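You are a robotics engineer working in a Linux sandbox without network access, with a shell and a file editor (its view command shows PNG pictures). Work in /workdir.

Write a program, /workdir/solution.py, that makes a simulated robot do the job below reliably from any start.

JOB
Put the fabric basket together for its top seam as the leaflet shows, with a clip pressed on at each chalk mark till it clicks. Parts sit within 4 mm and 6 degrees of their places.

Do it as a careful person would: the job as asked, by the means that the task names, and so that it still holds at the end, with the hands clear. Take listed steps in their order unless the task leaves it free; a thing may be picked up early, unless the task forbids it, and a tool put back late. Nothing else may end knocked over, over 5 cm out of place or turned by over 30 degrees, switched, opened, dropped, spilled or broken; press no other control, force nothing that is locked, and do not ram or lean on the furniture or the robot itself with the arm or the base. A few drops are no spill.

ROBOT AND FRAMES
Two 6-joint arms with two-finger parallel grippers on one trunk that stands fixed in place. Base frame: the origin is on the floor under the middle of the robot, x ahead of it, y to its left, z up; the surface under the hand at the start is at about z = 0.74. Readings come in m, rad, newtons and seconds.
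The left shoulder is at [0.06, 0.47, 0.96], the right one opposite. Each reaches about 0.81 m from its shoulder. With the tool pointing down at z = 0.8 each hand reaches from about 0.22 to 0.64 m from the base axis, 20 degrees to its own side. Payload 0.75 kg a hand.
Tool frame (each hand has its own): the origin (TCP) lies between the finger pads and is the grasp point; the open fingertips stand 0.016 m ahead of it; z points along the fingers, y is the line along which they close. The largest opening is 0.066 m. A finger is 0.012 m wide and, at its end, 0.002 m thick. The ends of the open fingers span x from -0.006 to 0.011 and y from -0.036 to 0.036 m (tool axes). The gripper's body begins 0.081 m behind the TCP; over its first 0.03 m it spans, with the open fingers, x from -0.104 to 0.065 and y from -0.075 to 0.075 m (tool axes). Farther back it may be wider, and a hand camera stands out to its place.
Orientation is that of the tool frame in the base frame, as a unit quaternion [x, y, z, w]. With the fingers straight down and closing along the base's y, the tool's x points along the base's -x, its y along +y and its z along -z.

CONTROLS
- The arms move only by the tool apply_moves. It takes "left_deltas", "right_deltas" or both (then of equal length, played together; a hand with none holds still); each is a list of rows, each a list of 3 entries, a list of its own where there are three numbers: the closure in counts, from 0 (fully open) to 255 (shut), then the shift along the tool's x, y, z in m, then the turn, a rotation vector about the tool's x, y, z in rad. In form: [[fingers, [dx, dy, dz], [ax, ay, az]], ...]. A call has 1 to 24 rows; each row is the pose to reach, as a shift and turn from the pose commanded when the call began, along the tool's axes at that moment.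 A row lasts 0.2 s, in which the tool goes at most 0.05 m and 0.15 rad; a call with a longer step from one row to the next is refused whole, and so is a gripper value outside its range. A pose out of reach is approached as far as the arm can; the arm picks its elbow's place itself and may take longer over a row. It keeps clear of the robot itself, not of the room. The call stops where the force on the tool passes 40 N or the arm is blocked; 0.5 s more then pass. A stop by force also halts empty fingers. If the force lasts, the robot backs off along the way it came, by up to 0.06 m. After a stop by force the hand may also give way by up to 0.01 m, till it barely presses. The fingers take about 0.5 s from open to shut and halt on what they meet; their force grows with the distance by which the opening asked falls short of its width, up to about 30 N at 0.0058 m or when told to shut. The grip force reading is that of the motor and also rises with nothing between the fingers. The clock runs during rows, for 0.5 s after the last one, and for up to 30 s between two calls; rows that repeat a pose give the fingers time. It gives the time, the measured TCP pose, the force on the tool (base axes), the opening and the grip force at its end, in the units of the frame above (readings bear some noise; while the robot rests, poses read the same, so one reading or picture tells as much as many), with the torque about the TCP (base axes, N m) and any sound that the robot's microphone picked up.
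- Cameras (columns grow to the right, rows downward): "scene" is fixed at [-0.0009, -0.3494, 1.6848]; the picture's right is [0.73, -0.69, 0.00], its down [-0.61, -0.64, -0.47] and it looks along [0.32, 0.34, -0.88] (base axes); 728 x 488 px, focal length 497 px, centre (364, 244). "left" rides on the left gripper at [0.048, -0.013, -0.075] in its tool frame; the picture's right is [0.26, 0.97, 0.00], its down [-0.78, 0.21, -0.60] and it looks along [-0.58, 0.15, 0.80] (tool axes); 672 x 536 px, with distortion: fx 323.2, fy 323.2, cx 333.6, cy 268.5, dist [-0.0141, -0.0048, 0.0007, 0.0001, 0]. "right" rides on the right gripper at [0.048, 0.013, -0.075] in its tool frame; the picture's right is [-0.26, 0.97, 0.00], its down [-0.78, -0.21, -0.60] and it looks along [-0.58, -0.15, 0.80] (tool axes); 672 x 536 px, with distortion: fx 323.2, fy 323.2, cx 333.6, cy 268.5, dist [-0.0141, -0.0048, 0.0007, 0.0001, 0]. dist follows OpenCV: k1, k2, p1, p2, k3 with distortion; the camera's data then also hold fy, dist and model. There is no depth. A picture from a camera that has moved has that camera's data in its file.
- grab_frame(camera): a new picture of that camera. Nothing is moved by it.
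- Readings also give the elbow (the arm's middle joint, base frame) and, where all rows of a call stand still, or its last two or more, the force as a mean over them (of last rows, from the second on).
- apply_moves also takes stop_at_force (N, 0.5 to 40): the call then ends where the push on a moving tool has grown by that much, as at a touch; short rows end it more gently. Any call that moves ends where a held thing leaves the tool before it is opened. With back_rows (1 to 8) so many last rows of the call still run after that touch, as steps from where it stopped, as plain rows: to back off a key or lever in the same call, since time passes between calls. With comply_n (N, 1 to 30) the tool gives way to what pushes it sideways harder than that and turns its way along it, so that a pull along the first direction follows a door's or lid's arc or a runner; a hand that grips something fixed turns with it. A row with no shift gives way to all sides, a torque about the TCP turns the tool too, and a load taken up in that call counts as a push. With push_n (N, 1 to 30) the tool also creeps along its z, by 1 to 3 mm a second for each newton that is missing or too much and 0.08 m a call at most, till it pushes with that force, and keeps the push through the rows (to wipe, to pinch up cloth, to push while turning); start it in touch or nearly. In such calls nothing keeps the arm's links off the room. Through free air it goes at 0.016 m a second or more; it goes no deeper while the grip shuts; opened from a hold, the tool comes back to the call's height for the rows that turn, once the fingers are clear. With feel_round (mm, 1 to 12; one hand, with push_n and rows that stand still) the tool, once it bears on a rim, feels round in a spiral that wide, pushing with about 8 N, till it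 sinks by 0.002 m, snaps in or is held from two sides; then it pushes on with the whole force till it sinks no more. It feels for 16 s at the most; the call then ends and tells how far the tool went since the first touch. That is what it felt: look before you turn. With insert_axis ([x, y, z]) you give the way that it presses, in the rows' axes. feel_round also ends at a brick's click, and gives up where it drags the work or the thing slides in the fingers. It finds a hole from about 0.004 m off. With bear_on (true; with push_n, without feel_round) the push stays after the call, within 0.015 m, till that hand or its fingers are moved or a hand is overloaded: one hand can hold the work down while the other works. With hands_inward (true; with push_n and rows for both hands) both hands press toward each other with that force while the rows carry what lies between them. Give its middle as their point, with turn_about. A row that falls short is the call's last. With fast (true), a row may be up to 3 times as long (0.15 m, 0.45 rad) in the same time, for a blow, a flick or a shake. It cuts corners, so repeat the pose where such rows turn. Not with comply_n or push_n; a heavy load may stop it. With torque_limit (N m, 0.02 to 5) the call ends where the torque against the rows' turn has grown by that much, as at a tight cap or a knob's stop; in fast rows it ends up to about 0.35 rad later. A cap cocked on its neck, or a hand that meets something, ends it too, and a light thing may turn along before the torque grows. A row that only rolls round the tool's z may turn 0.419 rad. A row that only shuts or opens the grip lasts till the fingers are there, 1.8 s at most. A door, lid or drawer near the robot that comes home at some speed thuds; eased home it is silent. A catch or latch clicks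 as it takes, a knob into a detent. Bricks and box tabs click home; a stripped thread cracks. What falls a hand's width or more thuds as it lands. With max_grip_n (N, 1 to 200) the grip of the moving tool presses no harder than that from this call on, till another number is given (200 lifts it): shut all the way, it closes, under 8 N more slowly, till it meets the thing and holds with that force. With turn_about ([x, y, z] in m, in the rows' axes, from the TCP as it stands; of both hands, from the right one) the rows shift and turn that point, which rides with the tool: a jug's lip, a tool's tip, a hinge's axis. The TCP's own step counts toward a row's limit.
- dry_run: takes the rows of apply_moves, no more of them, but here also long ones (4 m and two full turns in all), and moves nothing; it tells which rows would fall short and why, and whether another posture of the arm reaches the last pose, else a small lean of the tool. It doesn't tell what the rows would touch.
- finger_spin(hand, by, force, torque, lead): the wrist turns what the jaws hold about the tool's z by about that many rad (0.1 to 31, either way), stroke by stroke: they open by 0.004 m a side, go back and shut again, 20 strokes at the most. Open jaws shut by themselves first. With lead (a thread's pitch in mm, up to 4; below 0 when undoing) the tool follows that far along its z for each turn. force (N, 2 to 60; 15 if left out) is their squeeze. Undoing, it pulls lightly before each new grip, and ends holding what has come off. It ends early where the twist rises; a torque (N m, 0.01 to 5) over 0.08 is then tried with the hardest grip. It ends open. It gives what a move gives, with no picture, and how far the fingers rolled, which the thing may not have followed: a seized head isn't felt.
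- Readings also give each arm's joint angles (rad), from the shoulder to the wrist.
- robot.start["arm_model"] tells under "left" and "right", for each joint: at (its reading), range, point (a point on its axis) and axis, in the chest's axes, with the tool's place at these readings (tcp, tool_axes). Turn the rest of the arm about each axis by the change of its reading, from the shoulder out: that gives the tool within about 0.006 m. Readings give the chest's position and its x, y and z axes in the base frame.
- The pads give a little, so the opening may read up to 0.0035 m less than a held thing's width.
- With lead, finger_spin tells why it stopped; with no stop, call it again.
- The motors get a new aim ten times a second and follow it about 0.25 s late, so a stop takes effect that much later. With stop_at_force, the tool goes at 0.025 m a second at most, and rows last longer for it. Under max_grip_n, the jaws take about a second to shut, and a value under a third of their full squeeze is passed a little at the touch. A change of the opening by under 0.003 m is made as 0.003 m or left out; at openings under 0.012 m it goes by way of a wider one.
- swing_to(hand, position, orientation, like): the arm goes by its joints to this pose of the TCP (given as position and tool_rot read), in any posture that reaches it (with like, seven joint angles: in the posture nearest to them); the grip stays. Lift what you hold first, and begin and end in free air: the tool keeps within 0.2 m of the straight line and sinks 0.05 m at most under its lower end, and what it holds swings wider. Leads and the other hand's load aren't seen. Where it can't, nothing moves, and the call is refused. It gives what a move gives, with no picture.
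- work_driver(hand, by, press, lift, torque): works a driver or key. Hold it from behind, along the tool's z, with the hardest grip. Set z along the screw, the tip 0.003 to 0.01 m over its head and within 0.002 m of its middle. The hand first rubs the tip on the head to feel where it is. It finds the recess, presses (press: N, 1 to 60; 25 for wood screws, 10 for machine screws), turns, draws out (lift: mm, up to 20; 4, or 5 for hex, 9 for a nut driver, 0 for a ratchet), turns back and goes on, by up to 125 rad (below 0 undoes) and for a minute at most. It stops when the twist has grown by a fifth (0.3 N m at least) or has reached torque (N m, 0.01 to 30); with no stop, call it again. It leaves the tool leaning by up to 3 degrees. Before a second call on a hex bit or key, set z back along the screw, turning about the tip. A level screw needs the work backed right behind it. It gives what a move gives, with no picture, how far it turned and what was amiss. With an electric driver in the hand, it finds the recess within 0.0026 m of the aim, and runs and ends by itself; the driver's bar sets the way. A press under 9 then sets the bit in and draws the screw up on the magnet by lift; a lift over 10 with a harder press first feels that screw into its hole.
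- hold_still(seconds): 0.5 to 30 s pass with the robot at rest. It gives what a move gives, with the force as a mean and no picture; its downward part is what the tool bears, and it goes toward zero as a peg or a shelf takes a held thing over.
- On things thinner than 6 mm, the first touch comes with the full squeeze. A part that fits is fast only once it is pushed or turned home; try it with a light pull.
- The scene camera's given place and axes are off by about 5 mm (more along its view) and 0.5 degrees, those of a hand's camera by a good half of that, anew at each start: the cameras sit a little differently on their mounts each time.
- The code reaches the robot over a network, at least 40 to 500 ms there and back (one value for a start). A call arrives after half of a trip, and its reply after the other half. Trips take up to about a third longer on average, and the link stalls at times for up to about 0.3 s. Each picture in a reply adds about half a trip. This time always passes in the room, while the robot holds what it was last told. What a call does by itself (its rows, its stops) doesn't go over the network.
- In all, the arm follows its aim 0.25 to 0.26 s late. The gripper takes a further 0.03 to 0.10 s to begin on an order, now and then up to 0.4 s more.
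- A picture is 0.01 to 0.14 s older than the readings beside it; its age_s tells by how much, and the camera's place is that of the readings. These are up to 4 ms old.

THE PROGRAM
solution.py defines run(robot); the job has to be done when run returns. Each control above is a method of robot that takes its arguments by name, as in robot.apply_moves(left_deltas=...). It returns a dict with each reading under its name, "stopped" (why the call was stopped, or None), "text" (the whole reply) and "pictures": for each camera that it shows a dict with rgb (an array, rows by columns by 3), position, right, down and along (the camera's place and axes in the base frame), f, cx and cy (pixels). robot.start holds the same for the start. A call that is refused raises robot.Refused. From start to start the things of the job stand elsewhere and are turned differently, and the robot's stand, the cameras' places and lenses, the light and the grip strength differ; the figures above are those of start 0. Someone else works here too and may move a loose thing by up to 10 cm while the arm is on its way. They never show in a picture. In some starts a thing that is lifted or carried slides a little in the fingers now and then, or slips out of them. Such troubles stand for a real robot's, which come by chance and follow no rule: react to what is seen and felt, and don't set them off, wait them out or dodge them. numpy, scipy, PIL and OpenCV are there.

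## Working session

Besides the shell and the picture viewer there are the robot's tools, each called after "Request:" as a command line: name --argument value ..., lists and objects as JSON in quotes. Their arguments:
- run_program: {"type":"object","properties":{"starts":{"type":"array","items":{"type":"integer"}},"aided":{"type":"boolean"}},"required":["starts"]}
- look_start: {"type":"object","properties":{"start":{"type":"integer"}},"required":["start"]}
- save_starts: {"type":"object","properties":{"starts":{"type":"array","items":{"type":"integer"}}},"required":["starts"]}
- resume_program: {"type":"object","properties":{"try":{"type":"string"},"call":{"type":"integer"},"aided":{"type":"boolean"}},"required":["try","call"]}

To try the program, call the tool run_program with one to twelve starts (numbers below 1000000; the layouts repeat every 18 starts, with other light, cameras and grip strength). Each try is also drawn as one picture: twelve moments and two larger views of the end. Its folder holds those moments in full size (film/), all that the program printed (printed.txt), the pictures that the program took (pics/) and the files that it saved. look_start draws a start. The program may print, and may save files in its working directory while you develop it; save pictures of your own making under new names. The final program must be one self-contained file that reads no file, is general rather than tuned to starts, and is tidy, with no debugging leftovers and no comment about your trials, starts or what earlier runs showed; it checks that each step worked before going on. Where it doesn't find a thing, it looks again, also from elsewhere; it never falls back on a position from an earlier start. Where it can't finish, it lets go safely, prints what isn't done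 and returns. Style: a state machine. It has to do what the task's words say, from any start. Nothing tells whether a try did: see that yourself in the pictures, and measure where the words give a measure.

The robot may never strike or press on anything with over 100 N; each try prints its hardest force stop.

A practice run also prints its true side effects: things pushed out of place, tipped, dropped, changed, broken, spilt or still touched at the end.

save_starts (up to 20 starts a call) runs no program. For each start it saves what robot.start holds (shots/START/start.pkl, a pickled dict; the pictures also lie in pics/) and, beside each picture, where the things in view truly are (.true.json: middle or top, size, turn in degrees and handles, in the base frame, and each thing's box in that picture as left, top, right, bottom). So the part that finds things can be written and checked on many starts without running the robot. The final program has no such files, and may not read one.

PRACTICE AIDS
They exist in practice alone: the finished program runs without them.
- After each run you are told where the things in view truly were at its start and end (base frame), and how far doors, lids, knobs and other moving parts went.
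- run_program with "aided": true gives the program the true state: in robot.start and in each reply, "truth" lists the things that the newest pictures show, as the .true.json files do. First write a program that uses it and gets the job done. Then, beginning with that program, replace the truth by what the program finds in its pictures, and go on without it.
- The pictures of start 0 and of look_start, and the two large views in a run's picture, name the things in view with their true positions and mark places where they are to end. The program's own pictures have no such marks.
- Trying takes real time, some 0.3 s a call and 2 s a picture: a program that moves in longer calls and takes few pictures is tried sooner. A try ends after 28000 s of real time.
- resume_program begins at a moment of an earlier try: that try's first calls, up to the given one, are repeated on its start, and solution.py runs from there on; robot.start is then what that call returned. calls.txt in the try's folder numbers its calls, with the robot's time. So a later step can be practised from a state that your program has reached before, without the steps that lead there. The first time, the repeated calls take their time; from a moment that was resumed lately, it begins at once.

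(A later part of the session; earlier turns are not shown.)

```bash
cd /workdir; sed -n 520,850p src/g_job.py
```

```text
        arm, corner = self.right, (self.right.held * self.scene.sheets[0].corner).p
        off = (self.over_gap(0, 0)(corner) - arm.now(corner)) @ (self.place['shell'] * self.target).R
        log('   miss', off * 1000)  #D
        return abs(off[1])

    def put_sheet(self):
        """Lines the tilted sheet's leading corner up over its gap."""
        arm, sheet = self.right, self.scene.sheets[0]

        def arrive(*where):
            across = np.diag([0.3, 1, 0.3]) @ (self.place['shell'] * self.target).R.T
            arm.arrive(self.over_gap(*where), (arm.held * sheet.corner).p, 0.0004, across, 0.018, 4)
            return arm.look()

        arm.travel(self.over_gap(-0.003, 0.02, 0.04 * np.sign(self.target.inv().p[1])), 0.03)
        shot = arm.look()
        self.basket_in(shot, arm)
        self.see_held(arm, shot, SHEET_PLAY)
        shot = arrive(-0.003, 0.007, 0.011)
        self.see_held(arm, shot, SHEET_PLAY, False)
        self.see_gap(shot)
        for _ in range(3):
            self.see_gap(arrive(-0.003, 0.003))
            if self.off_gap() < 0.0006:
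                break
        return 'lower_sheet'

    def lower_sheet(self):
        """The sheet goes in by its leading corner, slides up to the rib there, and is set level.

        A handle sways meanwhile, so that its second leg finds the gap.
        """
        arm, sheet = self.right, self.scene.sheets[0]
        arm.sink(arm.goal.shifted(0, 0, -0.008), step=0.0015)
        arm.line(self.over_gap(0.0015, -0.006), step=0.0015)
        if sheet.model is HANDLE:
            arm.line(*(self.over_gap(0.0015, -0.0065 - 0.0004 * i, sway=0.03 * np.sin(i * np.pi / 6)) for i in range(1, 25)))
        arm.sink(self.over_gap(0.0015, -0.02), step=0.0015)
        shot = arm.look()
        self.see_gap(shot)
        if self.see_held(arm, shot, SHEET_PLAY, False) > rad(2) or self.off_gap() > 0.003:
            raise Blocked(f'the {sheet.name} has missed its gap')
        depth = self.lowest(lambda d: self.over_gap(0, -d, lift=0), np.arange(RIM - sheet.level - 0.002, 0, -0.001))
        arm.sink(self.over_gap(0, -0.022, lift=0), self.over_gap(0, -depth, lift=0), step=0.004, stop_at_force=14)
        if sheet.model is not HANDLE:
            self.let_sink(arm)
        arm.fingers(AJAR)
        self.withdraw(arm)
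        return 'check_sheet'

    def check_sheet(self):
        arm, sheet = self.right, self.scene.sheets[0]
        if sheet.model is HANDLE:
            basket = self.place['shell']
            home = basket * sheet.home
            shot = arm.look_at(home([0, 0, 0.05]), 0.22, 0, 45)
            basket = self.basket_in(shot, arm).pose
            home = basket * sheet.home
            fit = fit_outline(shot, HANDLE, home, (0.002, 0.0005, 0.004, 0.03, 0.05, 0.005), (14, 6), [(BASKET, basket)], pivot=(0, 0, 0.03))
            log('  check', f'{fit.share:.2f}', fit.count, pv(home.inv() * fit.pose))  #D
            draw(shot, [fit], 'check')  #D
            if fit.share < 0.55:
                raise Setback('the handle is not seen in its place')
            tops = np.array([[-0.02, 0, 0.1], [0.02, 0, 0.1]])
            if (fit.pose(tops) - home(tops))[:, 2].max() > 0.0055 + 0.0005 * self.setbacks:
                self.tamp(arm, fit.pose, home, tops)
                raise Setback('the handle sat too high')
        else: draw(arm.look(), [], 'after')  #D
        tell('stiff', 'handle', 'shell')  #D
        self.scene.fitted.append((sheet.model, sheet.home))
        self.scene.sheets.pop(0)
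        self.scene.spots.clear()
        return self.next_step()

    # ------------------------------------------------------------ states: clips

    def see_clips(self, point, distance, swing):
        """Looks at a part of the table and notes the loose clips there."""
        scene, shot = self.scene, self.right.look_at(point, distance, swing, 15)
        fast = np.array([pose(CLIP_MIDDLE) for model, pose in scene.fittings(self.place['shell']) if model is CLIP] + [[0, 0, 0]])
        for spot in green_spots(shot):
            x, y, _ = self.place['rack'].inv()(spot)
            on_rim = np.linalg.norm(np.cross(fast - shot.camera.p, unit(spot - shot.camera.p)), axis=1).min() < 0.022
            if -0.25 < x < 0.17 and -0.43 < y < 0.4 and not on_rim and shot.sample(shot.free, shot.project(spot[None]))[0]:
                if all(np.linalg.norm(spot - p) > 0.018 for p in scene.spots):
                    scene.spots.append(spot)
        log('  spots', np.round(np.array(scene.spots).reshape(-1, 3)[:, :2] * 1000).tolist())  #D
        draw(shot, [], 'spots')  #D

    def find_clips(self):
        scene, rack = self.scene, self.place['rack']
        self.park(self.left)
        self.right.fingers(OPEN)
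        self.locate(self.right, RACK_PART, 0.3)
        scene.spots.clear()
        for x, y in ((-0.05, -0.2), (-0.07, 0.13), (-0.07, -0.05), (-0.1, -0.3), (0.06, 0.2), (0.06, -0.05), (0.0, -0.27)):
            self.see_clips(rack([x, y, 0.02]), 0.28, 40 * (self.setbacks % 3))
            if len(scene.spots) >= len(scene.seats):
                break
        if not scene.spots and scene.on_bench:
            raise Setback('no loose clip is found')
        scene.spots.sort(key=lambda p: np.linalg.norm(p - self.place['shell'].p))
        return 'take_clip' if scene.on_bench else 'choose_bench'

    def way_to(self, tool, obstacles, spare=0.0):
        """The pose, set off to a side if need be, from which the fingers can close on a clip; none without room."""
        if abs(tool.R[2, 1]) > 0.2 or slope(tool) > 56 or self.right.leeway(tool, tool.shifted(0, 0, 0.03)) < 0.03:
            return None
        return next((t for t in (tool * Pose([0, y, 0]) for y in (0, 0.003, -0.003)) if clearance(t, AJAR, obstacles) > spare), None)

    def seat_for(self, hold, obstacles, spare):
        """The next seat, the way round that suits a grip best; none for a grip that can't press the clip on."""
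        if abs(hold.R[1, 1]) < 0.9 or slope(hold) > 28 or not self.scene.on_bench:
            return None
        seats = [self.scene.seats[0] * flip for flip in FLIPS]
        tools = [self.place['shell'] * seat * hold for seat in seats]
        merits = [min(self.right.leeway(tool, tool.shifted(0, 0, 0.045)) / 10, clearance(tool, AJAR, obstacles) - spare) for tool in tools]
        return seats[np.argmax(merits)] if max(merits) > 0 else None

    def free_places(self, near):
        """Places on the table and the rack where a clip can be put down, the best first."""
        rack, basket = self.place['rack'], self.place['shell']
        table = [(x, y, 0) for x in np.arange(-0.15, 0.06, 0.025) for y in (0.185, 0.21, -0.185, -0.22, -0.26, -0.3)]
        lanes = [(x, y, z) for x, z in ((-0.18, 0), (-0.078, 0.008), (-0.02, 0.008)) for y in np.arange(-0.1, 0.13, 0.02)]
        places = [p for p in rack(table + lanes) if all(np.linalg.norm((p - q)[:2]) > 0.04 for q in self.scene.spots if q is not near)
                  and all((np.abs(b.inv()(p)[:2]) > [0.18, 0.11]).any() for b in (basket, self.bench))]
        return sorted(places, key=lambda p: np.linalg.norm((p - near)[:2]) + 20 * (p[2] - TABLE) + 3 * max(0, rack.p[0] - 0.12 - p[0]))

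    def rest_for(self, hold, stage, obstacles, near):
        """A pose in which a clip in this grip can be put down, and from which it can be taken on."""
        attitude, lean = stage
        turns, leeway = [ATTITUDES[attitude] * flip for flip in FLIPS], self.right.leeway
        turns = [t for t in turns if abs((t * hold).R[2, 1]) < 0.2 and slope(t * hold) < 56]
        onward = [g for g in CLIP_GRIPS if abs(slope(g) - lean) < 4 and (lean or abs(g.R[1, 1]) > 0.9)]
        for place in self.free_places(near)[:25] if turns else ():
            poses = [flat(*place, yaw) * t for yaw in rad(np.arange(0, 360, 15)) for t in turns]
            for pose in sorted(poses, key=lambda p: -min(leeway(p * hold), max(leeway(p * g) for g in onward if slope(p * g) < 56)))[:10]:
                if self.way_to(pose * hold, obstacles) and any(self.way_to(pose * g, obstacles) for g in onward):
                    return pose
        return None

    def clip_plan(self, pose, spot):
        """The grip that brings a loose clip nearest to being pressed on, and the pose from which the fingers close."""
        arm, obstacles = self.right, self.scene.obstacles(self.right, spot)
        for spare in (0, -0.003):
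            ways = [(hold, self.way_to(pose * hold, obstacles, spare)) for hold in CLIP_GRIPS]
            plans = sorted(((hold, pose.inv() * way) for hold, way in ways if way), key=lambda plan: (
                max(slope(pose * plan[0]), slope(plan[0]) - 7) + 100 * max(0, 0.15 - arm.leeway(pose * plan[0]))
                + 4000 * plan[0].apart(plan[1])[0]))
            plan = next((p for p in plans if slope(p[0]) < 21 and self.seat_for(p[0], obstacles, 0.003 + 2 * spare)), None)
            for stage in STAGES:
                plan = plan or next((p for p in plans if self.rest_for(p[0], stage, obstacles, spot)), None)
            if plan:
                return plan
        raise Setback('there is no room to take this clip')

    def take_clip(self):
        arm, scene, rack = self.right, self.scene, self.place['rack']
        if not scene.spots:
            return 'find_clips'
        spot = scene.spots[0]
        scene.spots.append(scene.spots.pop(0))
        arm.fingers(OPEN)
        shots = [arm.look_at(spot, 0.15, swing + 30 * (self.setbacks % 3), 45) for swing in (-40, 40)]
        hiding = [(RACK, rack), (BASKET_BULK, self.place['shell'])]
        clip = match_clip(shots, spot, rack, hiding)
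        for shot in shots: draw(shot, [], 'clip')  #D
        log('  clip', clip.attitude, pp(clip.base), f'{clip.share:.2f}')  #D
        if clip.share < 0.6:
            scene.spots.pop()
            raise Setback('there is no clip at this spot')
        spot[:2] = clip.middle[:2]
        hold, way = self.clip_plan(clip.pose, spot)
        log('  grip', pv(way), round(slope(clip.pose * hold)), round(slope(hold)))  #D
        arm.fingers(AJAR)
        arm.travel((clip.pose * way).shifted(0, 0, 0.028))
        shot = arm.look()
        clip = refine_clip(shot, clip, hiding, 0.006, 0)
        log('  before', pp(clip.base), f'{clip.share:.2f}')  #D
        draw(shot, [], 'before')  #D
        if clip.share < 0.55:
            raise Setback('the clip is no longer there')
        width = 0.014 if abs(hold.R[0, 1]) > 0.9 else 0.012 if slope(hold) < 21 else 0.016
        self.grasp(arm, CLIP, clip.pose, way, width, 0.022)
        self.hold = hold * Pose((arm.held * hold).inv().p * [1, 0, 1])
        self.planned, arm.held = hold, self.hold.inv()
        scene.spots.pop()
        arm.rise(0.028, 0.006)
        return 'press_clip'

    def rest_clip(self):
        """Puts the clip down to grip it anew; at worst where it lay."""
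        arm, obstacles = self.right, self.scene.obstacles(self.right)
        rests = (self.rest_for(self.planned, stage, obstacles, self.source.p) for stage in STAGES)
        target = next(filter(None, rests), self.source * arm.held)
        log('  rest', pp(target), round(slope(target * arm.held.inv())))  #D
        arm.travel(target.shifted(0, 0, 0.025) * arm.held.inv())
        arm.arrive(target.shifted(0, 0, 0.005) * arm.held.inv(), arm.held.p, 0.0015)
        arm.line(target.shifted(0, 0, -0.0005) * arm.held.inv(), step=0.0015)
        log('      down', (arm.now.p - arm.goal.p) * 1000, arm.force)  #D
        arm.fingers(0.032)
        self.note_fall(CLIP, target)
        arm.rise(0.035, 0.006)
        return 'take_clip' if self.scene.on_bench else 'choose_bench'

    def press_clip(self):
        """Lines the clip up over its mark and presses till it clicks; a grip that doesn't serve is changed first."""
        arm, scene = self.right, self.scene
        seat = self.seat_for(arm.held.inv(), scene.obstacles(arm), -0.006)
        if not seat or self.failed == 'press_clip' and self.setbacks % 2 == 0:
            self.failed = None
            return 'rest_clip'

        def tool(height):
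            return (self.place['shell'] * seat).shifted(0, 0, height) * arm.held.inv()

        arm.travel(tool(0.043))
        for _ in range(5):
            shot = arm.look()
            fit = held_clip(shot, arm.now, self.hold.inv())
            log('  in hand', f'{fit.share:.2f}', fit.count, pv(self.hold * arm.now.inv() * fit.pose), 'tilt', round(np.degrees(fit.pose.tilt)), true_clip(fit.pose))  #D
            if fit.share < 0.5:
                draw(shot, [fit], 'lost')  #D
                raise Setback('the clip does not sit in the hand as it should')
            arm.held = arm.now.inv() * fit.pose
            basket = self.basket_in(shot, arm)
            draw(shot, [fit, basket], 'over')  #D
            miss = (self.place['shell'] * seat).inv() * arm.now * arm.held
            log('   miss', pv(miss))  #D
            if (np.abs(miss.p - [0, 0, 0.023]) < [0.0013, 0.001, 0.003]).all() and miss.apart(Pose())[1] < 0.04:
                break
            if miss.tilt > 0.25:
                return 'rest_clip'
            arm.arrive(tool(0.023), arm.held.p, 0.0008)
        else:
            raise Setback('the clip does not come over its mark')
        arm.heard = ''
        arm.sink(tool(0.012), step=0.003)
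        arm.line(tool(-0.001), step=0.003)
        log('      down', (arm.now.p - arm.goal.p) * 1000, arm.force)  #D
        for force in (14, 21, 27):
            arm.press(0.6 * force, 0.85 * force, force, force)
            log('      press', force, (arm.now.p - arm.goal.p) * 1000, arm.force, arm.heard)  #D
            if 'snap' in arm.heard:
                break
        arm.press(0.5 * force, 0.2 * force, 0)
        if 'snap' not in arm.heard:
            raise Setback('the clip has not clicked')
        scene.fitted.append((CLIP, scene.seats.pop(0)))
        arm.fingers(AJAR)
        arm.rise(0.035)
        return self.next_step()

    # ------------------------------------------------------------ states: setbacks and the end

    def recover(self):
        """Backs off and notes where a lost part fell; then the failed step is tried again, from its pick if need be."""
        for arm in self.scene.arms:
            if arm.load and not arm.holding:
                self.note_fall(arm.load, arm.now * arm.held)
            if not arm.holding:
                arm.fingers(max(AJAR, arm.gap))
            if arm.goal.p[2] < 1.0:
                arm.rise(0.03)
        if not any(arm.holding for arm in self.scene.arms) and self.failed in LOST:
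            return LOST[self.failed]
        self.failed = AGAIN.get(self.failed, self.failed)
        return 'find_basket' if self.failed in NEEDS_BASKET and (self.astray or self.setbacks % 3 == 0) else self.failed

    def note_fall(self, model, pose):
        if model is CLIP:
            self.scene.spots.insert(0, np.r_[pose(CLIP_MIDDLE)[:2], TABLE + 0.021])
        for part in (LINING_PART, PAD_PART, BASKET_PART):
            if model is part.model:
                self.place[part.name] = upright(pose, part.level)

    def find_basket(self):
        self.park(self.left)
        self.locate(self.right, self.scene.basket, 0.3)
        if self.scene.inserts:
            self.place['shell'] = self.skew * self.place['shell']
            self.park(self.right)
        return self.failed

    def finish(self):
        for arm in self.scene.arms:
            arm.fingers(OPEN)
            self.park(arm)
        tell('clip', 'shell')  #D

    def give_up(self):
        """Puts back what a hand still holds, and gets the hands clear."""
        print('Not done:', ', '.join(self.scene.undone()) or 'parking the hands')
        for arm in self.scene.arms:
            with suppress(Setback):
                if arm.holding:
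                    arm.travel(arm.raised(self.source, self.source.p[2] + 0.04))
                    arm.line(self.source, step=0.004, stop_at_force=12)
            with suppress(Setback):
                arm.fingers(max(AJAR, arm.gap))
                self.withdraw(arm)
                self.park(arm)

    def advance(self, state):
        """Runs a state, and gives the next one."""
        self.effort += 1
        try:
            return getattr(self, state if self.setbacks < 9 and self.effort < 60 else 'give_up')()
        except Setback as trouble:
            print(f'Setback in {state}: {trouble}')
            log(f'SETBACK in {state}: {trouble}')  #D
            self.setbacks, self.astray = self.setbacks + 1, isinstance(trouble, Astray)
            if state not in ('recover', 'find_basket'):
                self.failed = state
            return 'recover'


AGAIN = {'lower_lining': 'put_insert', 'lower_pad': 'put_insert', 'lower_sheet': 'put_sheet'}
LOST = {'put_insert': 'take_insert', 'lower_lining': 'check_insert', 'lower_pad': 'check_insert', 'put_basket': 'take_basket',
        'put_sheet': 'take_sheet', 'lower_sheet': 'check_sheet', 'rest_clip': 'take_clip',
        'press_clip': 'take_clip'}
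NEEDS_BASKET = ('put_insert', 'put_sheet', 'check_sheet', 'press_clip')


def run(robot):
    job, state = Job(robot), 'survey'
    job, state = dev_job(robot)  #D
    while state:
        checkpoint(job, state)  #D
        state = job.advance(state)
```

```bash
cd /workdir; cat src/f_clips.py src/c_models.py src/d_hand.py
```

```text
# ---------------------------------------------------------------- clips

CLIP_MIDDLE = np.array([0, 0, 0.018])
ATTITUDES = {'upright': Pose(), 'on its side': Pose([-0.018, 0, 0.007], ry(rad(90))),
             'on a leg': Pose([0, 0.018, 0.0113], rx(rad(99))), 'on its head': Pose([0, 0, 0.033], rx(np.pi))}

# How a clip is put down on its way to being upright, and the lean of the next grip; the best first.
STAGES = (('upright', 0), ('on its side', 45), ('on a leg', 48), ('on its side', 90), ('on its head', 135), ('on a leg', 98))


def green_spots(shot):
    """The places of green blobs that have about the size of a clip."""
    _, _, stats, middles = cv2.connectedComponentsWithStats((shot.colour('green') > 0.6).astype(np.uint8))
    spots = shot.on_level(middles[1:], TABLE + 0.021)
    area = stats[1:, 4] * (1000 * np.linalg.norm(spots - shot.camera.p, axis=1) / shot.f[0]) ** 2
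    return spots[(area > 70) & (area < 2500)]


class Clip:
    """A loose clip: its attitude, and the level frame that it rests on."""

    def __init__(self, attitude, base, share=1.0):
        self.attitude, self.base, self.share = attitude, base, share

    @property
    def pose(self):
        return self.base * ATTITUDES[self.attitude]

    @property
    def middle(self):
        return self.pose(CLIP_MIDDLE)


def floor_misfit(points, levels, rack):
    """For places and the levels that a clip would rest on there: 0 where the rack allows that, else 1."""
    x, y, _ = rack.inv()(points).T
    out = np.maximum(np.abs(x), np.abs(y)) - 0.1425
    astride = (np.abs(x[:, None] - np.array(CLIP_RAILS) / 1000).min(1) < 0.005) & (np.abs(y) < 0.125)
    return 1.0 - np.select([levels == TABLE, levels == BOARD], [out > -0.003, out < 0.006], astride)


def match_clip(shots, spot, rack, others, reach=0.016):
    """The clip near a spot, from its silhouettes in some pictures."""
    point = np.r_[spot[:2], TABLE + 0.02]
    kinds = [(name, yaw) for name in ATTITUDES for yaw in rad(np.arange(0, 360 if 'its side' in name or 'leg' in name else 180, 15))]
    levels = np.repeat([TABLE, BOARD, RAIL], len(lattice(reach, 0.001)))
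    shifts = np.tile(lattice(reach, 0.001), (3, 1)) + (levels - BOARD)[:, None] * UP
    poses = [Clip(name, flat(*point[:2], BOARD, yaw)).pose for name, yaw in kinds]
    patches = [Patch(shot, point, 1.2, others) for shot in shots]
    scores = sum(patch.scores(CLIP, poses, shifts, 1) for patch in patches)
    scores -= 25 * len(shots) * floor_misfit(point + shifts, levels, rack)
    found = []
    for i in np.argsort(-scores.max(1))[:6]:
        base = flat(*point[:2], BOARD, kinds[i][1]).shifted(shifts[scores[i].argmax()])
        each = [refine_clip(shot, Clip(kinds[i][0], base), others, 0.0025, 9) for shot in shots]
        each[-1].share = np.mean([clip.share for clip in each])
        yaw = np.mean([wrap(clip.base.yaw - base.yaw) for clip in each]) + base.yaw
        found.append(Clip(kinds[i][0], flat(*each[-1].base.p, yaw), each[-1].share))
    log('      match', [(c.attitude, round(np.degrees(c.base.yaw)), round(c.base.p[2] * 1000 - 740), round(float(c.share), 2)) for c in found])  #D
    return max(found, key=lambda clip: clip.share)


def refine_clip(shot, clip, others, reach, swing):
    """A clip's place and turn from one picture, within reach (m) and swing (degrees) of what is known."""
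    patch = Patch(shot, clip.middle, 2, others)
    poses = [Clip(clip.attitude, clip.base * flat(0, 0, 0, a)).pose for a in rad(np.arange(-swing, swing + 1, 3))]
    pose, _ = best_match([patch], CLIP, poses, lattice(reach, 0.0005))
    return Clip(clip.attitude, pose * ATTITUDES[clip.attitude].inv(), patch.overlap(CLIP, pose))


def held_clip(shot, tool, held):
    """Where a clip sits between the pads, in whose plane it may have slid or turned since it was gripped."""
    guess = tool * held
    middle, angles = guess(CLIP_MIDDLE), np.r_[-32:-7:4, 0, 8:33:4]
    shifts = lattice(0.009, 0.00075, tool.R[:, 0], tool.R[:, 2])
    patch = Patch(shot, middle, 2)
    pose, _ = best_match([patch], CLIP, [guess.turned(turn(rad(a) * tool.R[:, 1]), middle) for a in angles], shifts,
                         bonus=-6000 * np.linalg.norm(shifts, axis=1) - 1.5 * np.abs(angles)[:, None])
    fit = fit_outline(shot, CLIP, pose, (0.0005, 0.0005, 0.0002, 0.01, 0.003, 0.005), (3,), pivot=CLIP_MIDDLE)
    fit.share = patch.overlap(CLIP, fit.pose)
    return fit


FINGERTIP = np.array([0.003, 0, 0.016])


def clip_grip(closing, lean):
    """A tool pose in a clip's frame. closing 0 or 180: across its legs; lean 0: from over its head (degrees)."""
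    R = rz(rad(closing)) @ ry(rad(lean)) @ DOWN
    if closing % 180:
        aim = [0, 0, 0.025] + 0.002 * R[:, 2]
    else:
        aim = [0, 0, 0.0255] if abs(lean) <= 20 else [0, 0, 0.014] + 0.002 * R[:, 2]
    return Pose(aim - R @ FINGERTIP, R)


CLIP_GRIPS = [clip_grip(closing, lean) for closing in (0, 180, 90, 270)
              for lean in (range(-115, 116, 5) if closing % 180 else range(-180, 180, 5))]


def slope(tool):
    """How far (degrees) the fingers are from pointing straight down."""
    return 180 - np.degrees(tool.tilt)


# ---------------------------------------------------------------- the parts (mm, origin under the middle)

TABLE, BOARD, RAIL, MAT, RIM = 0.74, 0.748, 0.753, 0.748, 0.1
MARKS = (-63, -21, 21, 63)
CLIP_RAILS, SLOTS = (-108, -48), (12, 66, 116)


def add_shell(m):
    m.block((-94, -69, 0), (94, 69, 4), 'red', outline='')
    for s in (-1, 1):
        m.block((-92, s * 70, 0.4), (92, s * 67, 100), 'red', 1.4, 'x', 5)
        m.block((s * 95, -67, 0.4), (s * 92, 67, 100), 'red', 1.4, 'y', 5)
        for x in MARKS:
            m.block((x - 1.35, s * 70.4, 72), (x + 1.35, s * 66.6, 100.4), 'chalk', spacing=3)
        for t in (-1, 1):
            m.edge((s * 88.7, t * 63.7, 6), (s * 88.7, t * 63.7, 94), (s, 0, 0), (0, t, 0), 6.3, 'red')
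    return m


def mouth_model():
    """The inner edge of the shell's rim, and the chalk marks on it."""
    m = Model()
    for yaw, along, out in ((0, 87, 68.5), (180, 87, 68.5), (90, 62, 93.5), (270, 62, 93.5)):
        wall = flat(0, 0, 98.6, rad(yaw))
        m.block((-along - 5, out - 1.5, -1.4), (along + 5, out + 1.5, 1.4), 'rim', outline='', place=wall)
        m.edge(wall((-along, out, 0)), wall((along, out, 0)), wall.R @ [0, -0.1, 1], wall.R @ [0, -0.1, -1], 1.4, 'rim', 3)
    for x, s in product(MARKS, (-1, 1)):
        m.block((x - 1.35, s * 70.4, 97), (x + 1.35, s * 66.6, 100.4), 'chalk', outline='y', spacing=1.3)
    return m.done()


def add_lining(m, z=0, ribs='xyz'):
    m.block((-87, -62, z), (87, 62, z + 3), 'cloth', outline='')
    for s in (-1, 1):
        m.block((-87, s * 63.5, z), (87, s * 61, z + 96), 'cloth', 1.1, 'x', 9)
        m.block((s * 88.5, -62, z), (s * 86, 62, z + 96), 'cloth', 1.1, 'y', 9)
        for t in (-1, 1):
            m.block((s * 86.5, t * 63.5, z + 5), (s * 78.5, t * 66.5, z + 94), 'cloth', 1, ribs)
            m.block((s * 88.5, t * 61.5, z + 5), (s * 91.5, t * 53.5, z + 94), 'cloth', 1, ribs)
    return m


def add_pad(m):
    m.block((-83.5, -58.5, 0), (83.5, 58.5, 4), 'red', 1.5, 'xy', 3)
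    return m.block((-13, -2, 4), (13, 2, 34), 'tab', 1, spacing=2)


def basket_model(padded):
    m = add_lining(add_shell(Model()), 4, 'xy')
    for s in (-1, 1):
        m.block((-92, s * 67, 4), (92, s * 63.5, 94), 'gap', outline='')
        m.block((s * 92, -67, 4), (s * 88.5, 67, 94), 'gap', outline='')
    if padded:
        m.block((-83.5, -58.5, 7), (83.5, 58.5, 11), 'red', outline='')
    return m.done()


def rack_model():
    m = Model(8).block((-142.5, -142.5, 0), (142.5, 142.5, 7.9), 'wood', outline='')
    m.block((-140.3, -140.3, 7.9), (140.3, 140.3, 8), 'felt', outline='xy', margin=3)
    for x in CLIP_RAILS:
        m.block((x - 4.2, -119.5, 8), (x + 4.2, 119.5, 32), 'wood', 0.6, 'xyz', 1.5)
    for x in SLOTS:
        for s in (-1, 1):
            m.block((x + s * 1.7, -140, 8), (x + s * 9, 140, 30), 'wood', 0.6, 'y', 2)
    return m.done()


def card_model(length, height):
    return Model(2.5).block((-length / 2, -1, 0), (length / 2, 1, height), 'card', 0.2, margin=0.5).done()


def handle_model():
    m = Model(2.5)
    for s in (-1, 1):
        m.block((s * 32, -1, 0), (s * 52, 1, 52), 'strap', 0.2, 'z', 0.5)
        for t in (-1, 1):
            m.edge((s * 33, t * 0.8, 0.2), (s * 51, t * 0.8, 0.2), (0, t, 0), (0, 0, -1), 0.2, 'strap')
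    for a in rad(np.arange(-85, 90, 10)):
        m.block((-4.6, -1, 32), (4.6, 1, 52), 'strap', 0.2, 'x', 1.5, 3.5, Pose([0, 0, 52], ry(a)))
    return m.done()


def clip_model(L=7, H=33, hw=6, lo=8, li=5.5, lz=19, sz=21, nz=24.5):
    m = Model(1.5).block((-L, -hw, lz), (L, hw, H), 'green', 0.1).block((-L, -lo + 1, lz), (L, lo - 1, (sz + nz) / 2), 'green', 0.1, 'z')
    for s in (-1, 1):
        m.block((-L, s * li, 3), (L, s * lo, sz), 'green', 0.1, 'xz')
        m.block((-L, s * (li + 1.2), 0), (L, s * lo, 3), 'green', 0.1)
    return m.done()


SHELL, LINING, PAD = add_shell(Model()).done(), add_lining(Model()).done(), add_pad(Model()).done()
MOUTH, LINED, BASKET = mouth_model(), basket_model(False), basket_model(True)
RACK, CLIP, HANDLE = rack_model(), clip_model(), handle_model()
LONG_CARD, SHORT_CARD = card_model(154, 92), card_model(104, 58)


def obstacle(*blocks):
    m = Model().block(*blocks[0], 'solid', outline='z', spacing=1000)
    for low, high in blocks[1:]:
        m.block(low, high, 'solid', outline='')
    return m.done()


WALLS = [((-95, s * 61, 0), (95, s * 71, 100)) for s in (-1, 1)] + [((s * 86, -70, 0), (s * 95, 70, 100)) for s in (-1, 1)]
BASKET_BULK = obstacle(((-95, -70, 0), (95, 70, 11)), ((-15, -4, 0), (15, 4, 42)), *WALLS)
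HANDLE_BULK = obstacle(((-52, -3, 0), (52, 3, 82)), ((-38, -3, 0), (38, 3, 104)))
CLIP_BULK, SPOT_BULK = obstacle(((-7, -8, 0), (7, 8, 33))), obstacle(((-14, -14, 0), (14, 14, 43)))
SHELL_BULK, MAT_BULK = obstacle(*WALLS), obstacle(((-260, -180, 0), (260, 180, 110)))
HAND_BULK = obstacle(((-106, -76, -230), (66, 76, 16)))
SIDE_WALL = obstacle(((-600, -700, 0), (600, -432, 800)))
BASE_PLATE = obstacle(((-400, -700, 0), (190, 700, 95)))
STREWN_BULK = obstacle(((-200, -190, 0), (0, 230, 46)))


def rim_pattern(points):
    """For places (mm) on the rim's level: masks of the shell, the open gap, the lining, the marks and the rim's borders."""
    x, y = np.abs(points[..., 0]), np.abs(points[..., 1])
    out = np.hypot(np.maximum(x - 88.7, 0), np.maximum(y - 63.7, 0)) + np.minimum(np.maximum(x - 88.7, y - 63.7), 0) - 3.3
    into = 4.5 - np.hypot(np.maximum(x - 84, 0), np.maximum(y - 59, 0))
    ribs = (np.abs(x - 82.5) < 4) & (np.abs(y - 65) < 1.5) | (np.abs(x - 90) < 1.5) & (np.abs(y - 57.5) < 4)
    shell, chalk = np.abs(out - 1.5) < 1.5, np.abs(np.abs(x - 42) - 21) < 1.35
    borders = [b & (side * (x - y - 25) > 0) for b in (np.abs(out - 4) < 1, np.abs(into - 3.5) < 1) for side in (-1, 1)]
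    return [shell & ~chalk, (out < 0) & (into < 0) & ~ribs, (np.abs(into - 1.25) < 1.25) | ribs, shell & chalk] + borders


def match_rim(shot, basket, spot, others, half=36, reach=12):
    """Shifts the basket till the pattern of its rim around a spot explains the picture's colours best.

    half is in mm, reach in quarters of a mm. The share of the fit is that of the colours' variance.
    """
    cells = np.arange(-4 * half, 4 * half + 1) / 4
    grid = np.stack(np.meshgrid(cells, cells, [0]), -1)[:, :, 0] + 1000 * spot
    at = shot.project(basket(grid / 1000))
    seen = cv2.erode(shot.sample(shot.uncovered(others), at), np.ones((2 * reach + 1,) * 2)) > 0.99
    masks = [(m & seen).astype(np.float32)[reach:-reach, reach:-reach] for m in rim_pattern(grid)]
    n = np.array([m.sum() + 1e-3 for m in masks])[:, None, None]
    r, g, _ = cv2.split(shot.sample(shot.rgb, at))
    explained = total = 0
    for image in (np.maximum(r, g), np.maximum(r - g, 0)):
        sums = np.array([cv2.matchTemplate(image, m, cv2.TM_CCORR) for m in masks])
        mean = sums.sum(0) ** 2 / n.sum()
        explained += (sums ** 2 / n).sum(0) - mean
        total += cv2.matchTemplate(image ** 2, sum(masks), cv2.TM_CCORR) - mean
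    shifts = lattice(reach / 4000, 0.00025, (0, 1, 0), (1, 0, 0))
    shares = (explained / (total + 1)).ravel()
    best = (shares - 4000 * (shifts ** 2).sum(1)).argmax()
    return Fit(basket * Pose(shifts[best]), shares[best], int(n[:3].min() / 16))


# ---------------------------------------------------------------- the hand as its camera sees it

def camera_mount(side):
    s = 1 if side == 'right' else -1
    u, _, v = np.linalg.svd(np.array([[-0.2565 * s, 0.9665, 0.001], [-0.7763, -0.206 * s, -0.5957],
                                      [-0.5759, -0.153 * s, 0.803]]).T)
    return Pose([0.0483, 0.0127 * s, -0.0748], u @ v)


# A finger in mm of the tool frame, y counted outward from its pad: hulls, then three straight edges.
FINGER_HULLS = (
    [(9, 0, 14), (-2, 0, 14), (9, 1.5, 14), (-2, 1.5, 14), (14.5, 12, -14), (14, 1, -14), (-22, 4, -48), (-22, 20, -48),
     (14, 2, -48), (14, 24, -48)],
    [(x, y, z) for x, z, low, high in ((14.5, -16, 1, 12), (22, -42, 4, 24), (27.5, -48, 5, 27), (28, -54, 5, 27),
                                       (20, -64, 3, 27), (-24, -64, 3, 27)) for y in (low, high)],
    [(x, y, z) for x, z in ((19, -58), (19, -70), (-30, -58), (-30, -70)) for y in (-2, 34)])
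FINGER_EDGES = (((6.5, 0, 13.6), (0.5, -0.15, 13.3), 5), ((-3.4, 0.4, 9), (-16.3, 3.8, -30), 20),
                ((9.6, 1.1, 10), (14, 10.3, -11), 20))


def hide_fingers(shot, tool, gap, margin=5):
    mask = np.zeros((shot.h, shot.w), np.uint8)
    for s in (-1, 1):
        for hull in FINGER_HULLS:
            at = shot.project(tool(np.array(hull) * [1, s, 1] / 1000 + [0, s * gap / 2, 0]))
            cv2.fillConvexPoly(mask, cv2.convexHull(np.round(at).astype(np.int32)), 1)
    mask = cv2.dilate(mask, cv2.getStructuringElement(cv2.MORPH_ELLIPSE, (2 * margin + 1,) * 2))
    mask[:2] = mask[-2:] = mask[:, :2] = mask[:, -2:] = 1
    shot.free = (1 - mask).astype(np.float32)


def white_balance(picture, side):
    """The gains that give the open fingers their usual grey."""
    shot = Shot(picture, camera_mount(side))
    hide_fingers(shot, Pose(), 0.066, 0)
    grey = np.median(shot.rgb[cv2.erode(1 - shot.free, np.ones((15, 15))) > 0.5], 0) + 1
    return np.clip(np.array([1.06, 1, 0.97]) * grey[1] / grey, 0.85, 1.15) ** 0.8


def find_mount(picture, side, gap):
    """Where the camera sits on the hand, from the edges of the open fingers. Gives pose and share."""
    shot, nominal = Shot(picture), camera_mount(side)
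    P, T, inner = [], [], []
    for s in (-1, 1):
        for a, b, n in FINGER_EDGES:
            line = np.linspace(a, b, n) * [1, s, 1] / 1000 + [0, s * gap / 2, 0]
            P.append(line)
            T.append(np.tile(line[-1] - line[0], (n, 1)))
            inner.append(np.tile([0.002, s * (gap / 2 + 0.003), -0.005], (n, 1)))
    P, T, inner = np.vstack(P), np.vstack(T), np.vstack(inner)
    spread = np.array([0.002, 0.002, 0.003, 0.007, 0.007, 0.007])
    x = np.zeros(6)

    def seen(x, points=P):
        shot.camera = Pose(nominal.p + x[:3], turn(x[3:]) @ nominal.R)
        return shot.project(points)

    for reach in (22, 14, 8, 4, 2):
        at = seen(x)
        normal = unit((seen(x, P + 0.01 * T) - at)[:, ::-1] * [1, -1])
        normal *= np.sign(((at - seen(x, inner)) * normal).sum(1))[:, None]
        offset, clear = find_edges(shot, at, normal, [('light', -1)] * len(P), reach)
        goal = at + offset[:, None] * normal
        for width in np.geomspace(reach, max(0.2 * reach, 0.7), 5):
            miss = ((goal - seen(x)) * normal).sum(1)
            J = np.stack([((seen(x + 1e-6 * e) - seen(x)) * normal).sum(1) / 1e-6 for e in np.eye(6)], 1)
            weight = ramp(clear, 0.05, 0.3) / (1 + (miss / width) ** 2) / (1 + width) ** 2
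            x = x + np.linalg.solve(J.T @ (J * weight[:, None]) + np.diag(spread ** -2),
                                    J.T @ (weight * miss) - x / spread ** 2)
    seen(x)
    return shot.camera, np.mean((np.abs(miss) < 1.5) & (clear > 0.1))


@lru_cache
def hand_points(gap):
    """Points on the hand's surface (tool frame), and the room that each of them needs."""
    sections = np.array([(16, -3, 9, 0, 2), (-14, -11, 15, 0, 12), (-48, -22, 28, 3, 27), (-78, -22, 22, 0, 32)])
    points = []
    for z in (16, 12, 8, 3, -3, -10, -20, -30, -40, -50, -64):
        _, x0, x1, y0, y1 = (np.interp(-z, -sections[:, 0], column) for column in sections.T)
        points += [(x, s * (500 * gap + y), z) for x in np.linspace(x0, x1, 4) for y in (y0, y1) for s in (-1, 1)]
    for low, high in (((-22, -76, -102), (22, 76, -78)), ((40, -28, -92), (66, 28, -68)),
                      ((-106, -30, -140), (-48, 30, -88)), ((-32, -34, -215), (32, 34, -102))):
        box = np.stack(np.meshgrid(*(np.linspace(a, b, int((b - a) / 16) + 2) for a, b in zip(low, high))), -1).reshape(-1, 3)
        points += list(box[((box == low) | (box == high)).any(1)])
    points = np.array(points) / 1000
    return points, np.interp(-points[:, 2], (-0.016, 0.08), (0.0005, 0.006))


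def clearance(pose, gap, obstacles, carried=np.zeros((0, 3))):
    """How much room (m) the hand has to spare at a pose, with the points that it carries."""
    points, need = hand_points(gap)
    points, need = pose(np.vstack([points, carried])), np.r_[need, np.zeros(len(carried))]
    room = points[:, 2] - TABLE
    for model, place in obstacles:
        local = place.inv()(points)
        near = (np.abs(local - model.bounds.mean(0)) < np.ptp(model.bounds, axis=0) / 2 + 0.03).all(1)
        if near.any():
            room[near] = np.minimum(room[near], -model.depth_in(local[near]))
    return min(0.024, (room - need).min())
```

```bash
cd /workdir; cat dev/l.sh; ls runs 2>/dev/null | tail -5; ls -d */ ; for s in 37 39 40 41 43 47 48 49 50 51 52 53; do echo "== $s"; grep -h "SETBACK" $(ls -d */033_start$s 2>/dev/null || ls -d 033_start$s)/printed.txt | cut -c1-170; done
```

```text
#!/bin/bash
# l.sh RUN A B [grep -v pattern]
awk -v a=$2 -v b=$3 '{n=substr($1,2)+0} n>=a && n<=b' /workdir/runs/$1/log.txt | grep -v "${4:-stroke}" | sed 's/  */ /g; s/\[ /[/g' | cut -c1-${W:-150}
033_start50
033_start51
033_start52
033_start53
034_start41
dev/
pics/
runs/
shots/
src/
start0/
v/
== 37
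== 39
== 40
== 41
== 43
== 47
== 48
== 49
== 50
== 51
== 52
== 53
```

```bash
cd /workdir; ls runs/033_start37; for s in 37 39 40 41 43 47 48 49 50 51 52 53; do echo "== $s"; grep -h "SETBACK" runs/033_start$s/log.txt | sed 's/  */ /g'| cut -c1-150; done
```

```text
c0000_survey.ck
c0027_take_insert.ck
c0039_put_insert.ck
c0042_recover.ck
c0043_find_basket.ck
c0047_put_insert.ck
c0056_lower_lining.ck
c0063_check_insert.ck
c0065_take_insert.ck
c0077_put_insert.ck
c0081_lower_pad.ck
c0087_check_insert.ck
c0089_find_clips.ck
c0096_choose_bench.ck
c0096_take_basket.ck
c0106_put_basket.ck
c0121_take_sheet.ck
c0131_put_sheet.ck
c0141_lower_sheet.ck
c0151_check_sheet.ck
c0152_take_sheet.ck
c0159_put_sheet.ck
c0170_lower_sheet.ck
c0180_check_sheet.ck
c0181_take_sheet.ck
c0190_put_sheet.ck
c0204_lower_sheet.ck
c0214_check_sheet.ck
c0215_take_sheet.ck
c0223_put_sheet.ck
c0243_lower_sheet.ck
c0253_check_sheet.ck
c0254_take_sheet.ck
c0262_put_sheet.ck
c0270_lower_sheet.ck
c0276_recover.ck
c0277_put_sheet.ck
c0288_lower_sheet.ck
c0297_check_sheet.ck
c0299_take_sheet.ck
c0308_put_sheet.ck
c0329_lower_sheet.ck
c0338_check_sheet.ck
c0340_find_clips.ck
c0340_take_clip.ck
c0346_take_clip.ck
c0358_press_clip.ck
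c0370_take_clip.ck
c0382_recover.ck
c0383_take_clip.ck
c0396_press_clip.ck
c0408_take_clip.ck
c0421_press_clip.ck
c0434_take_clip.ck
c0447_press_clip.ck
c0459_take_clip.ck
c0471_press_clip.ck
c0483_take_clip.ck
c0496_press_clip.ck
c0512_take_clip.ck
c0525_press_clip.ck
c0549_take_clip.ck
c0563_press_clip.ck
c0563_rest_clip.ck
c0568_take_clip.ck
c0583_press_clip.ck
c0583_rest_clip.ck
c0590_take_clip.ck
c0603_press_clip.ck
c0615_finish.ck
calls.txt
d0003_rack.jpg
d0003_rack.pkl
d0005_rack.jpg
d0005_rack.pkl
d0008_rack.jpg
d0008_rack.pkl
d0010_rack.jpg
d0010_rack.pkl
d0012_shell.jpg
d0012_shell.pkl
d0014_shell.jpg
d0014_shell.pkl
d0017_shell.jpg
d0017_shell.pkl
d0019_shell.jpg
d0019_shell.pkl
d0021_shell.jpg
d0021_shell.pkl
d0023_shell.jpg
d0023_shell.pkl
d0025_shell.jpg
d0025_shell.pkl
d0027_shell.jpg
d0027_shell.pkl
d0029_lining.jpg
d0029_lining.pkl
d0031_lining.jpg
d0031_lining.pkl
d0034_before.jpg
d0034_before.pkl
d0042_basket.jpg
d0042_basket.pkl
d0042_held.jpg
d0042_held.pkl
d0046_shell.jpg
d0046_shell.pkl
d0050_basket.jpg
d0050_basket.pkl
d0050_held.jpg
d0050_held.pkl
d0054_basket.jpg
d0054_basket.pkl
d0054_held.jpg
d0054_held.pkl
d0056_basket.jpg
d0056_basket.pkl
d0056_held.jpg
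d0056_held.pkl
d0065_check.jpg
d0065_check.pkl
d0065_shell.jpg
d0065_shell.pkl
d0067_pad.jpg
d0067_pad.pkl
d0069_pad.jpg
d0069_pad.pkl
d0072_before.jpg
d0072_before.pkl
d0079_held.jpg
d0079_held.pkl
d0081_basket.jpg
d0081_basket.pkl
d0089_check.jpg
d0089_check.pkl
d0089_shell.jpg
d0089_shell.pkl
d0092_rack.jpg
d0092_rack.pkl
d0094_spots.jpg
d0094_spots.pkl
d0096_spots.jpg
d0096_spots.pkl
d0098_shell.jpg
d0098_shell.pkl
d0101_before.jpg
d0101_before.pkl
d0110_held.jpg
d0110_held.pkl
d0116_shell.jpg
d0116_shell.pkl
d0118_shell.jpg
d0118_shell.pkl
d0121_shell.jpg
d0121_shell.pkl
d0124_sheet.jpg
d0124_sheet.pkl
d0134_basket.jpg
d0134_basket.pkl
d0134_held.jpg
d0134_held.pkl
d0139_held.jpg
d0139_held.pkl
d0139_over.jpg
d0139_over.pkl
d0141_over.jpg
d0141_over.pkl
d0145_held.jpg
d0145_held.pkl
d0145_over.jpg
d0145_over.pkl
d0152_after.jpg
d0152_after.pkl
d0154_sheet.jpg
d0154_sheet.pkl
d0162_basket.jpg
d0162_basket.pkl
d0162_held.jpg
d0162_held.pkl
d0165_held.jpg
d0165_held.pkl
d0165_over.jpg
d0165_over.pkl
d0170_over.jpg
d0170_over.pkl
d0174_held.jpg
d0174_held.pkl
d0174_over.jpg
d0174_over.pkl
d0181_after.jpg
d0181_after.pkl
d0183_sheet.jpg
d0183_sheet.pkl
d0192_basket.jpg
d0192_basket.pkl
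d0192_held.jpg
d0192_held.pkl
d0197_held.jpg
d0197_held.pkl
d0197_over.jpg
d0197_over.pkl
d0199_over.jpg
d0199_over.pkl
d0204_over.jpg
d0204_over.pkl
d0208_held.jpg
d0208_held.pkl
d0208_over.jpg
d0208_over.pkl
d0215_after.jpg
d0215_after.pkl
d0218_sheet.jpg
d0218_sheet.pkl
d0225_basket.jpg
d0225_basket.pkl
d0225_held.jpg
d0225_held.pkl
d0228_held.jpg
d0228_held.pkl
d0228_over.jpg
d0228_over.pkl
d0233_over.jpg
d0233_over.pkl
d0238_over.jpg
d0238_over.pkl
d0243_over.jpg
d0243_over.pkl
d0247_held.jpg
d0247_held.pkl
d0247_over.jpg
d0247_over.pkl
d0254_after.jpg
d0254_after.pkl
d0257_sheet.jpg
d0257_sheet.pkl
d0264_basket.jpg
d0264_basket.pkl
d0264_held.jpg
d0264_held.pkl
d0266_held.jpg
d0266_held.pkl
d0266_over.jpg
d0266_over.pkl
d0270_over.jpg
d0270_over.pkl
d0275_held.jpg
d0275_held.pkl
d0275_over.jpg
d0275_over.pkl
d0279_basket.jpg
d0279_basket.pkl
d0279_held.jpg
d0279_held.pkl
d0283_held.jpg
d0283_held.pkl
d0283_over.jpg
d0283_over.pkl
d0288_over.jpg
d0288_over.pkl
d0293_held.jpg
d0293_held.pkl
d0293_over.jpg
d0293_over.pkl
d0299_basket.jpg
d0299_basket.pkl
d0299_check.jpg
d0299_check.pkl
d0301_sheet.jpg
d0301_sheet.pkl
d0310_basket.jpg
d0310_basket.pkl
d0310_held.jpg
d0310_held.pkl
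d0315_held.jpg
d0315_held.pkl
d0315_over.jpg
d0315_over.pkl
d0320_over.jpg
d0320_over.pkl
d0325_over.jpg
d0325_over.pkl
d0329_over.jpg
d0329_over.pkl
d0334_held.jpg
d0334_held.pkl
d0334_over.jpg
d0334_over.pkl
d0340_basket.jpg
d0340_basket.pkl
d0340_check.jpg
d0340_check.pkl
d0342_rack.jpg
d0342_rack.pkl
d0344_spots.jpg
d0344_spots.pkl
d0346_spots.jpg
d0346_spots.pkl
d0350_clip.jpg
d0350_clip.pkl
d0353_before.jpg
d0353_before.pkl
d0360_basket.jpg
d0360_basket.pkl
d0360_over.jpg
d0360_over.pkl
d0364_basket.jpg
d0364_basket.pkl
d0364_over.jpg
d0364_over.pkl
d0376_clip.jpg
d0376_clip.pkl
d0379_before.jpg
d0379_before.pkl
d0388_clip.jpg
d0388_clip.pkl
d0391_before.jpg
d0391_before.pkl
d0398_basket.jpg
d0398_basket.pkl
d0398_over.jpg
d0398_over.pkl
d0402_basket.jpg
d0402_basket.pkl
d0402_over.jpg
d0402_over.pkl
d0413_clip.jpg
d0413_clip.pkl
d0416_before.jpg
d0416_before.pkl
d0424_basket.jpg
d0424_basket.pkl
d0424_over.jpg
d0424_over.pkl
d0428_basket.jpg
d0428_basket.pkl
d0428_over.jpg
d0428_over.pkl
d0439_clip.jpg
d0439_clip.pkl
d0442_before.jpg
d0442_before.pkl
d0450_basket.jpg
d0450_basket.pkl
d0450_over.jpg
d0450_over.pkl
d0453_basket.jpg
d0453_basket.pkl
d0453_over.jpg
d0453_over.pkl
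d0464_clip.jpg
d0464_clip.pkl
d0467_before.jpg
d0467_before.pkl
d0473_basket.jpg
d0473_basket.pkl
d0473_over.jpg
d0473_over.pkl
d0477_basket.jpg
d0477_basket.pkl
d0477_over.jpg
d0477_over.pkl
d0488_clip.jpg
d0488_clip.pkl
d0491_before.jpg
d0491_before.pkl
d0498_basket.jpg
d0498_basket.pkl
d0498_over.jpg
d0498_over.pkl
d0502_basket.jpg
d0502_basket.pkl
d0502_over.jpg
d0502_over.pkl
d0506_basket.jpg
d0506_basket.pkl
d0506_over.jpg
d0506_over.pkl
d0517_clip.jpg
d0517_clip.pkl
d0520_before.jpg
d0520_before.pkl
d0527_basket.jpg
d0527_basket.pkl
d0527_over.jpg
d0527_over.pkl
d0531_basket.jpg
d0531_basket.pkl
d0531_over.jpg
d0531_over.pkl
d0535_basket.jpg
d0535_basket.pkl
d0535_over.jpg
d0535_over.pkl
d0539_basket.jpg
d0539_basket.pkl
d0539_over.jpg
d0539_over.pkl
d0543_basket.jpg
d0543_basket.pkl
d0543_over.jpg
d0543_over.pkl
d0555_clip.jpg
d0555_clip.pkl
d0558_before.jpg
d0558_before.pkl
d0575_clip.jpg
d0575_clip.pkl
d0578_before.jpg
d0578_before.pkl
d0596_clip.jpg
d0596_clip.pkl
d0599_before.jpg
d0599_before.pkl
d0605_basket.jpg
d0605_basket.pkl
d0605_over.jpg
d0605_over.pkl
d0609_basket.jpg
d0609_basket.pkl
d0609_over.jpg
d0609_over.pkl
film
film.png
log.txt
moves.pkl
pics
printed.txt
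solution.py
== 37
[42] SETBACK in put_insert: the shell is not where it was
[276] SETBACK in lower_sheet: stopped in row 4 (right hand): the force on the tool changed by as much as was asked; the commanded pose now lies on the
[382] SETBACK in take_clip: stopped in row 8 (right hand): the force on the tool passed its limit at 40 N (the readings are from after the stop); the 
== 39
[73] SETBACK in check_insert: the pad sat too high
[439] SETBACK in take_clip: the clip is no longer there
[512] SETBACK in take_clip: there is no clip at this spot
== 40
[281] SETBACK in lower_sheet: it does not go in
== 41
[282] SETBACK in lower_sheet: it does not go in
[458] SETBACK in take_clip: there is no room to take this clip
[465] SETBACK in take_clip: there is no room to take this clip
[496] SETBACK in take_clip: there is no room to take this clip
[503] SETBACK in take_clip: there is no room to take this clip
[510] SETBACK in take_clip: there is no room to take this clip
[518] SETBACK in take_clip: there is no room to take this clip
[525] SETBACK in take_clip: there is no room to take this clip
[532] SETBACK in take_clip: there is no room to take this clip
[540] SETBACK in take_clip: there is no room to take this clip
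[547] SETBACK in take_clip: there is no room to take this clip
[554] SETBACK in take_clip: there is no room to take this clip
== 43
[79] SETBACK in check_insert: the pad sat too high
[150] SETBACK in lower_sheet: the long stiffener has missed its gap
[558] SETBACK in press_clip: the clip has not clicked
== 47
== 48
[77] SETBACK in check_insert: the pad sat too high
[476] SETBACK in take_clip: there is no clip at this spot
[498] SETBACK in take_clip: the clip is no longer there
[505] SETBACK in take_clip: there is no room to take this clip
[514] SETBACK in take_clip: there is no clip at this spot
[533] SETBACK in take_clip: there is no room to take this clip
[540] SETBACK in take_clip: there is no room to take this clip
[549] SETBACK in take_clip: there is no clip at this spot
[571] SETBACK in take_clip: the clip is no longer there
[578] SETBACK in take_clip: there is no room to take this clip
== 49
[402] SETBACK in take_clip: the grip has missed
[599] SETBACK in take_clip: there is no clip at this spot
== 50
[33] SETBACK in put_insert: the part does not hang in the hand as it should
[36] SETBACK in put_insert: the part does not hang in the hand as it should
[39] SETBACK in put_insert: the part does not hang in the hand as it should
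[46] SETBACK in put_insert: the part does not hang in the hand as it should
[49] SETBACK in put_insert: the part does not hang in the hand as it should
[52] SETBACK in put_insert: the part does not hang in the hand as it should
[59] SETBACK in put_insert: the part does not hang in the hand as it should
[62] SETBACK in put_insert: the part does not hang in the hand as it should
[65] SETBACK in put_insert: the part does not hang in the hand as it should
== 51
[455] SETBACK in take_clip: there is no clip at this spot
[567] SETBACK in take_clip: there is no clip at this spot
[614] SETBACK in take_clip: there is no clip at this spot
== 52
[56] SETBACK in check_insert: the lining sat too high
[401] SETBACK in press_clip: the basket is not where it was
[553] SETBACK in find_clips: no loose clip is found
[564] SETBACK in take_clip: there is no clip at this spot
== 53
[83] SETBACK in check_insert: the pad sat too high
[392] SETBACK in take_clip: stopped in row 8 (right hand): the force on the tool passed its limit at 42 N (the readings are from after the stop); the 
```

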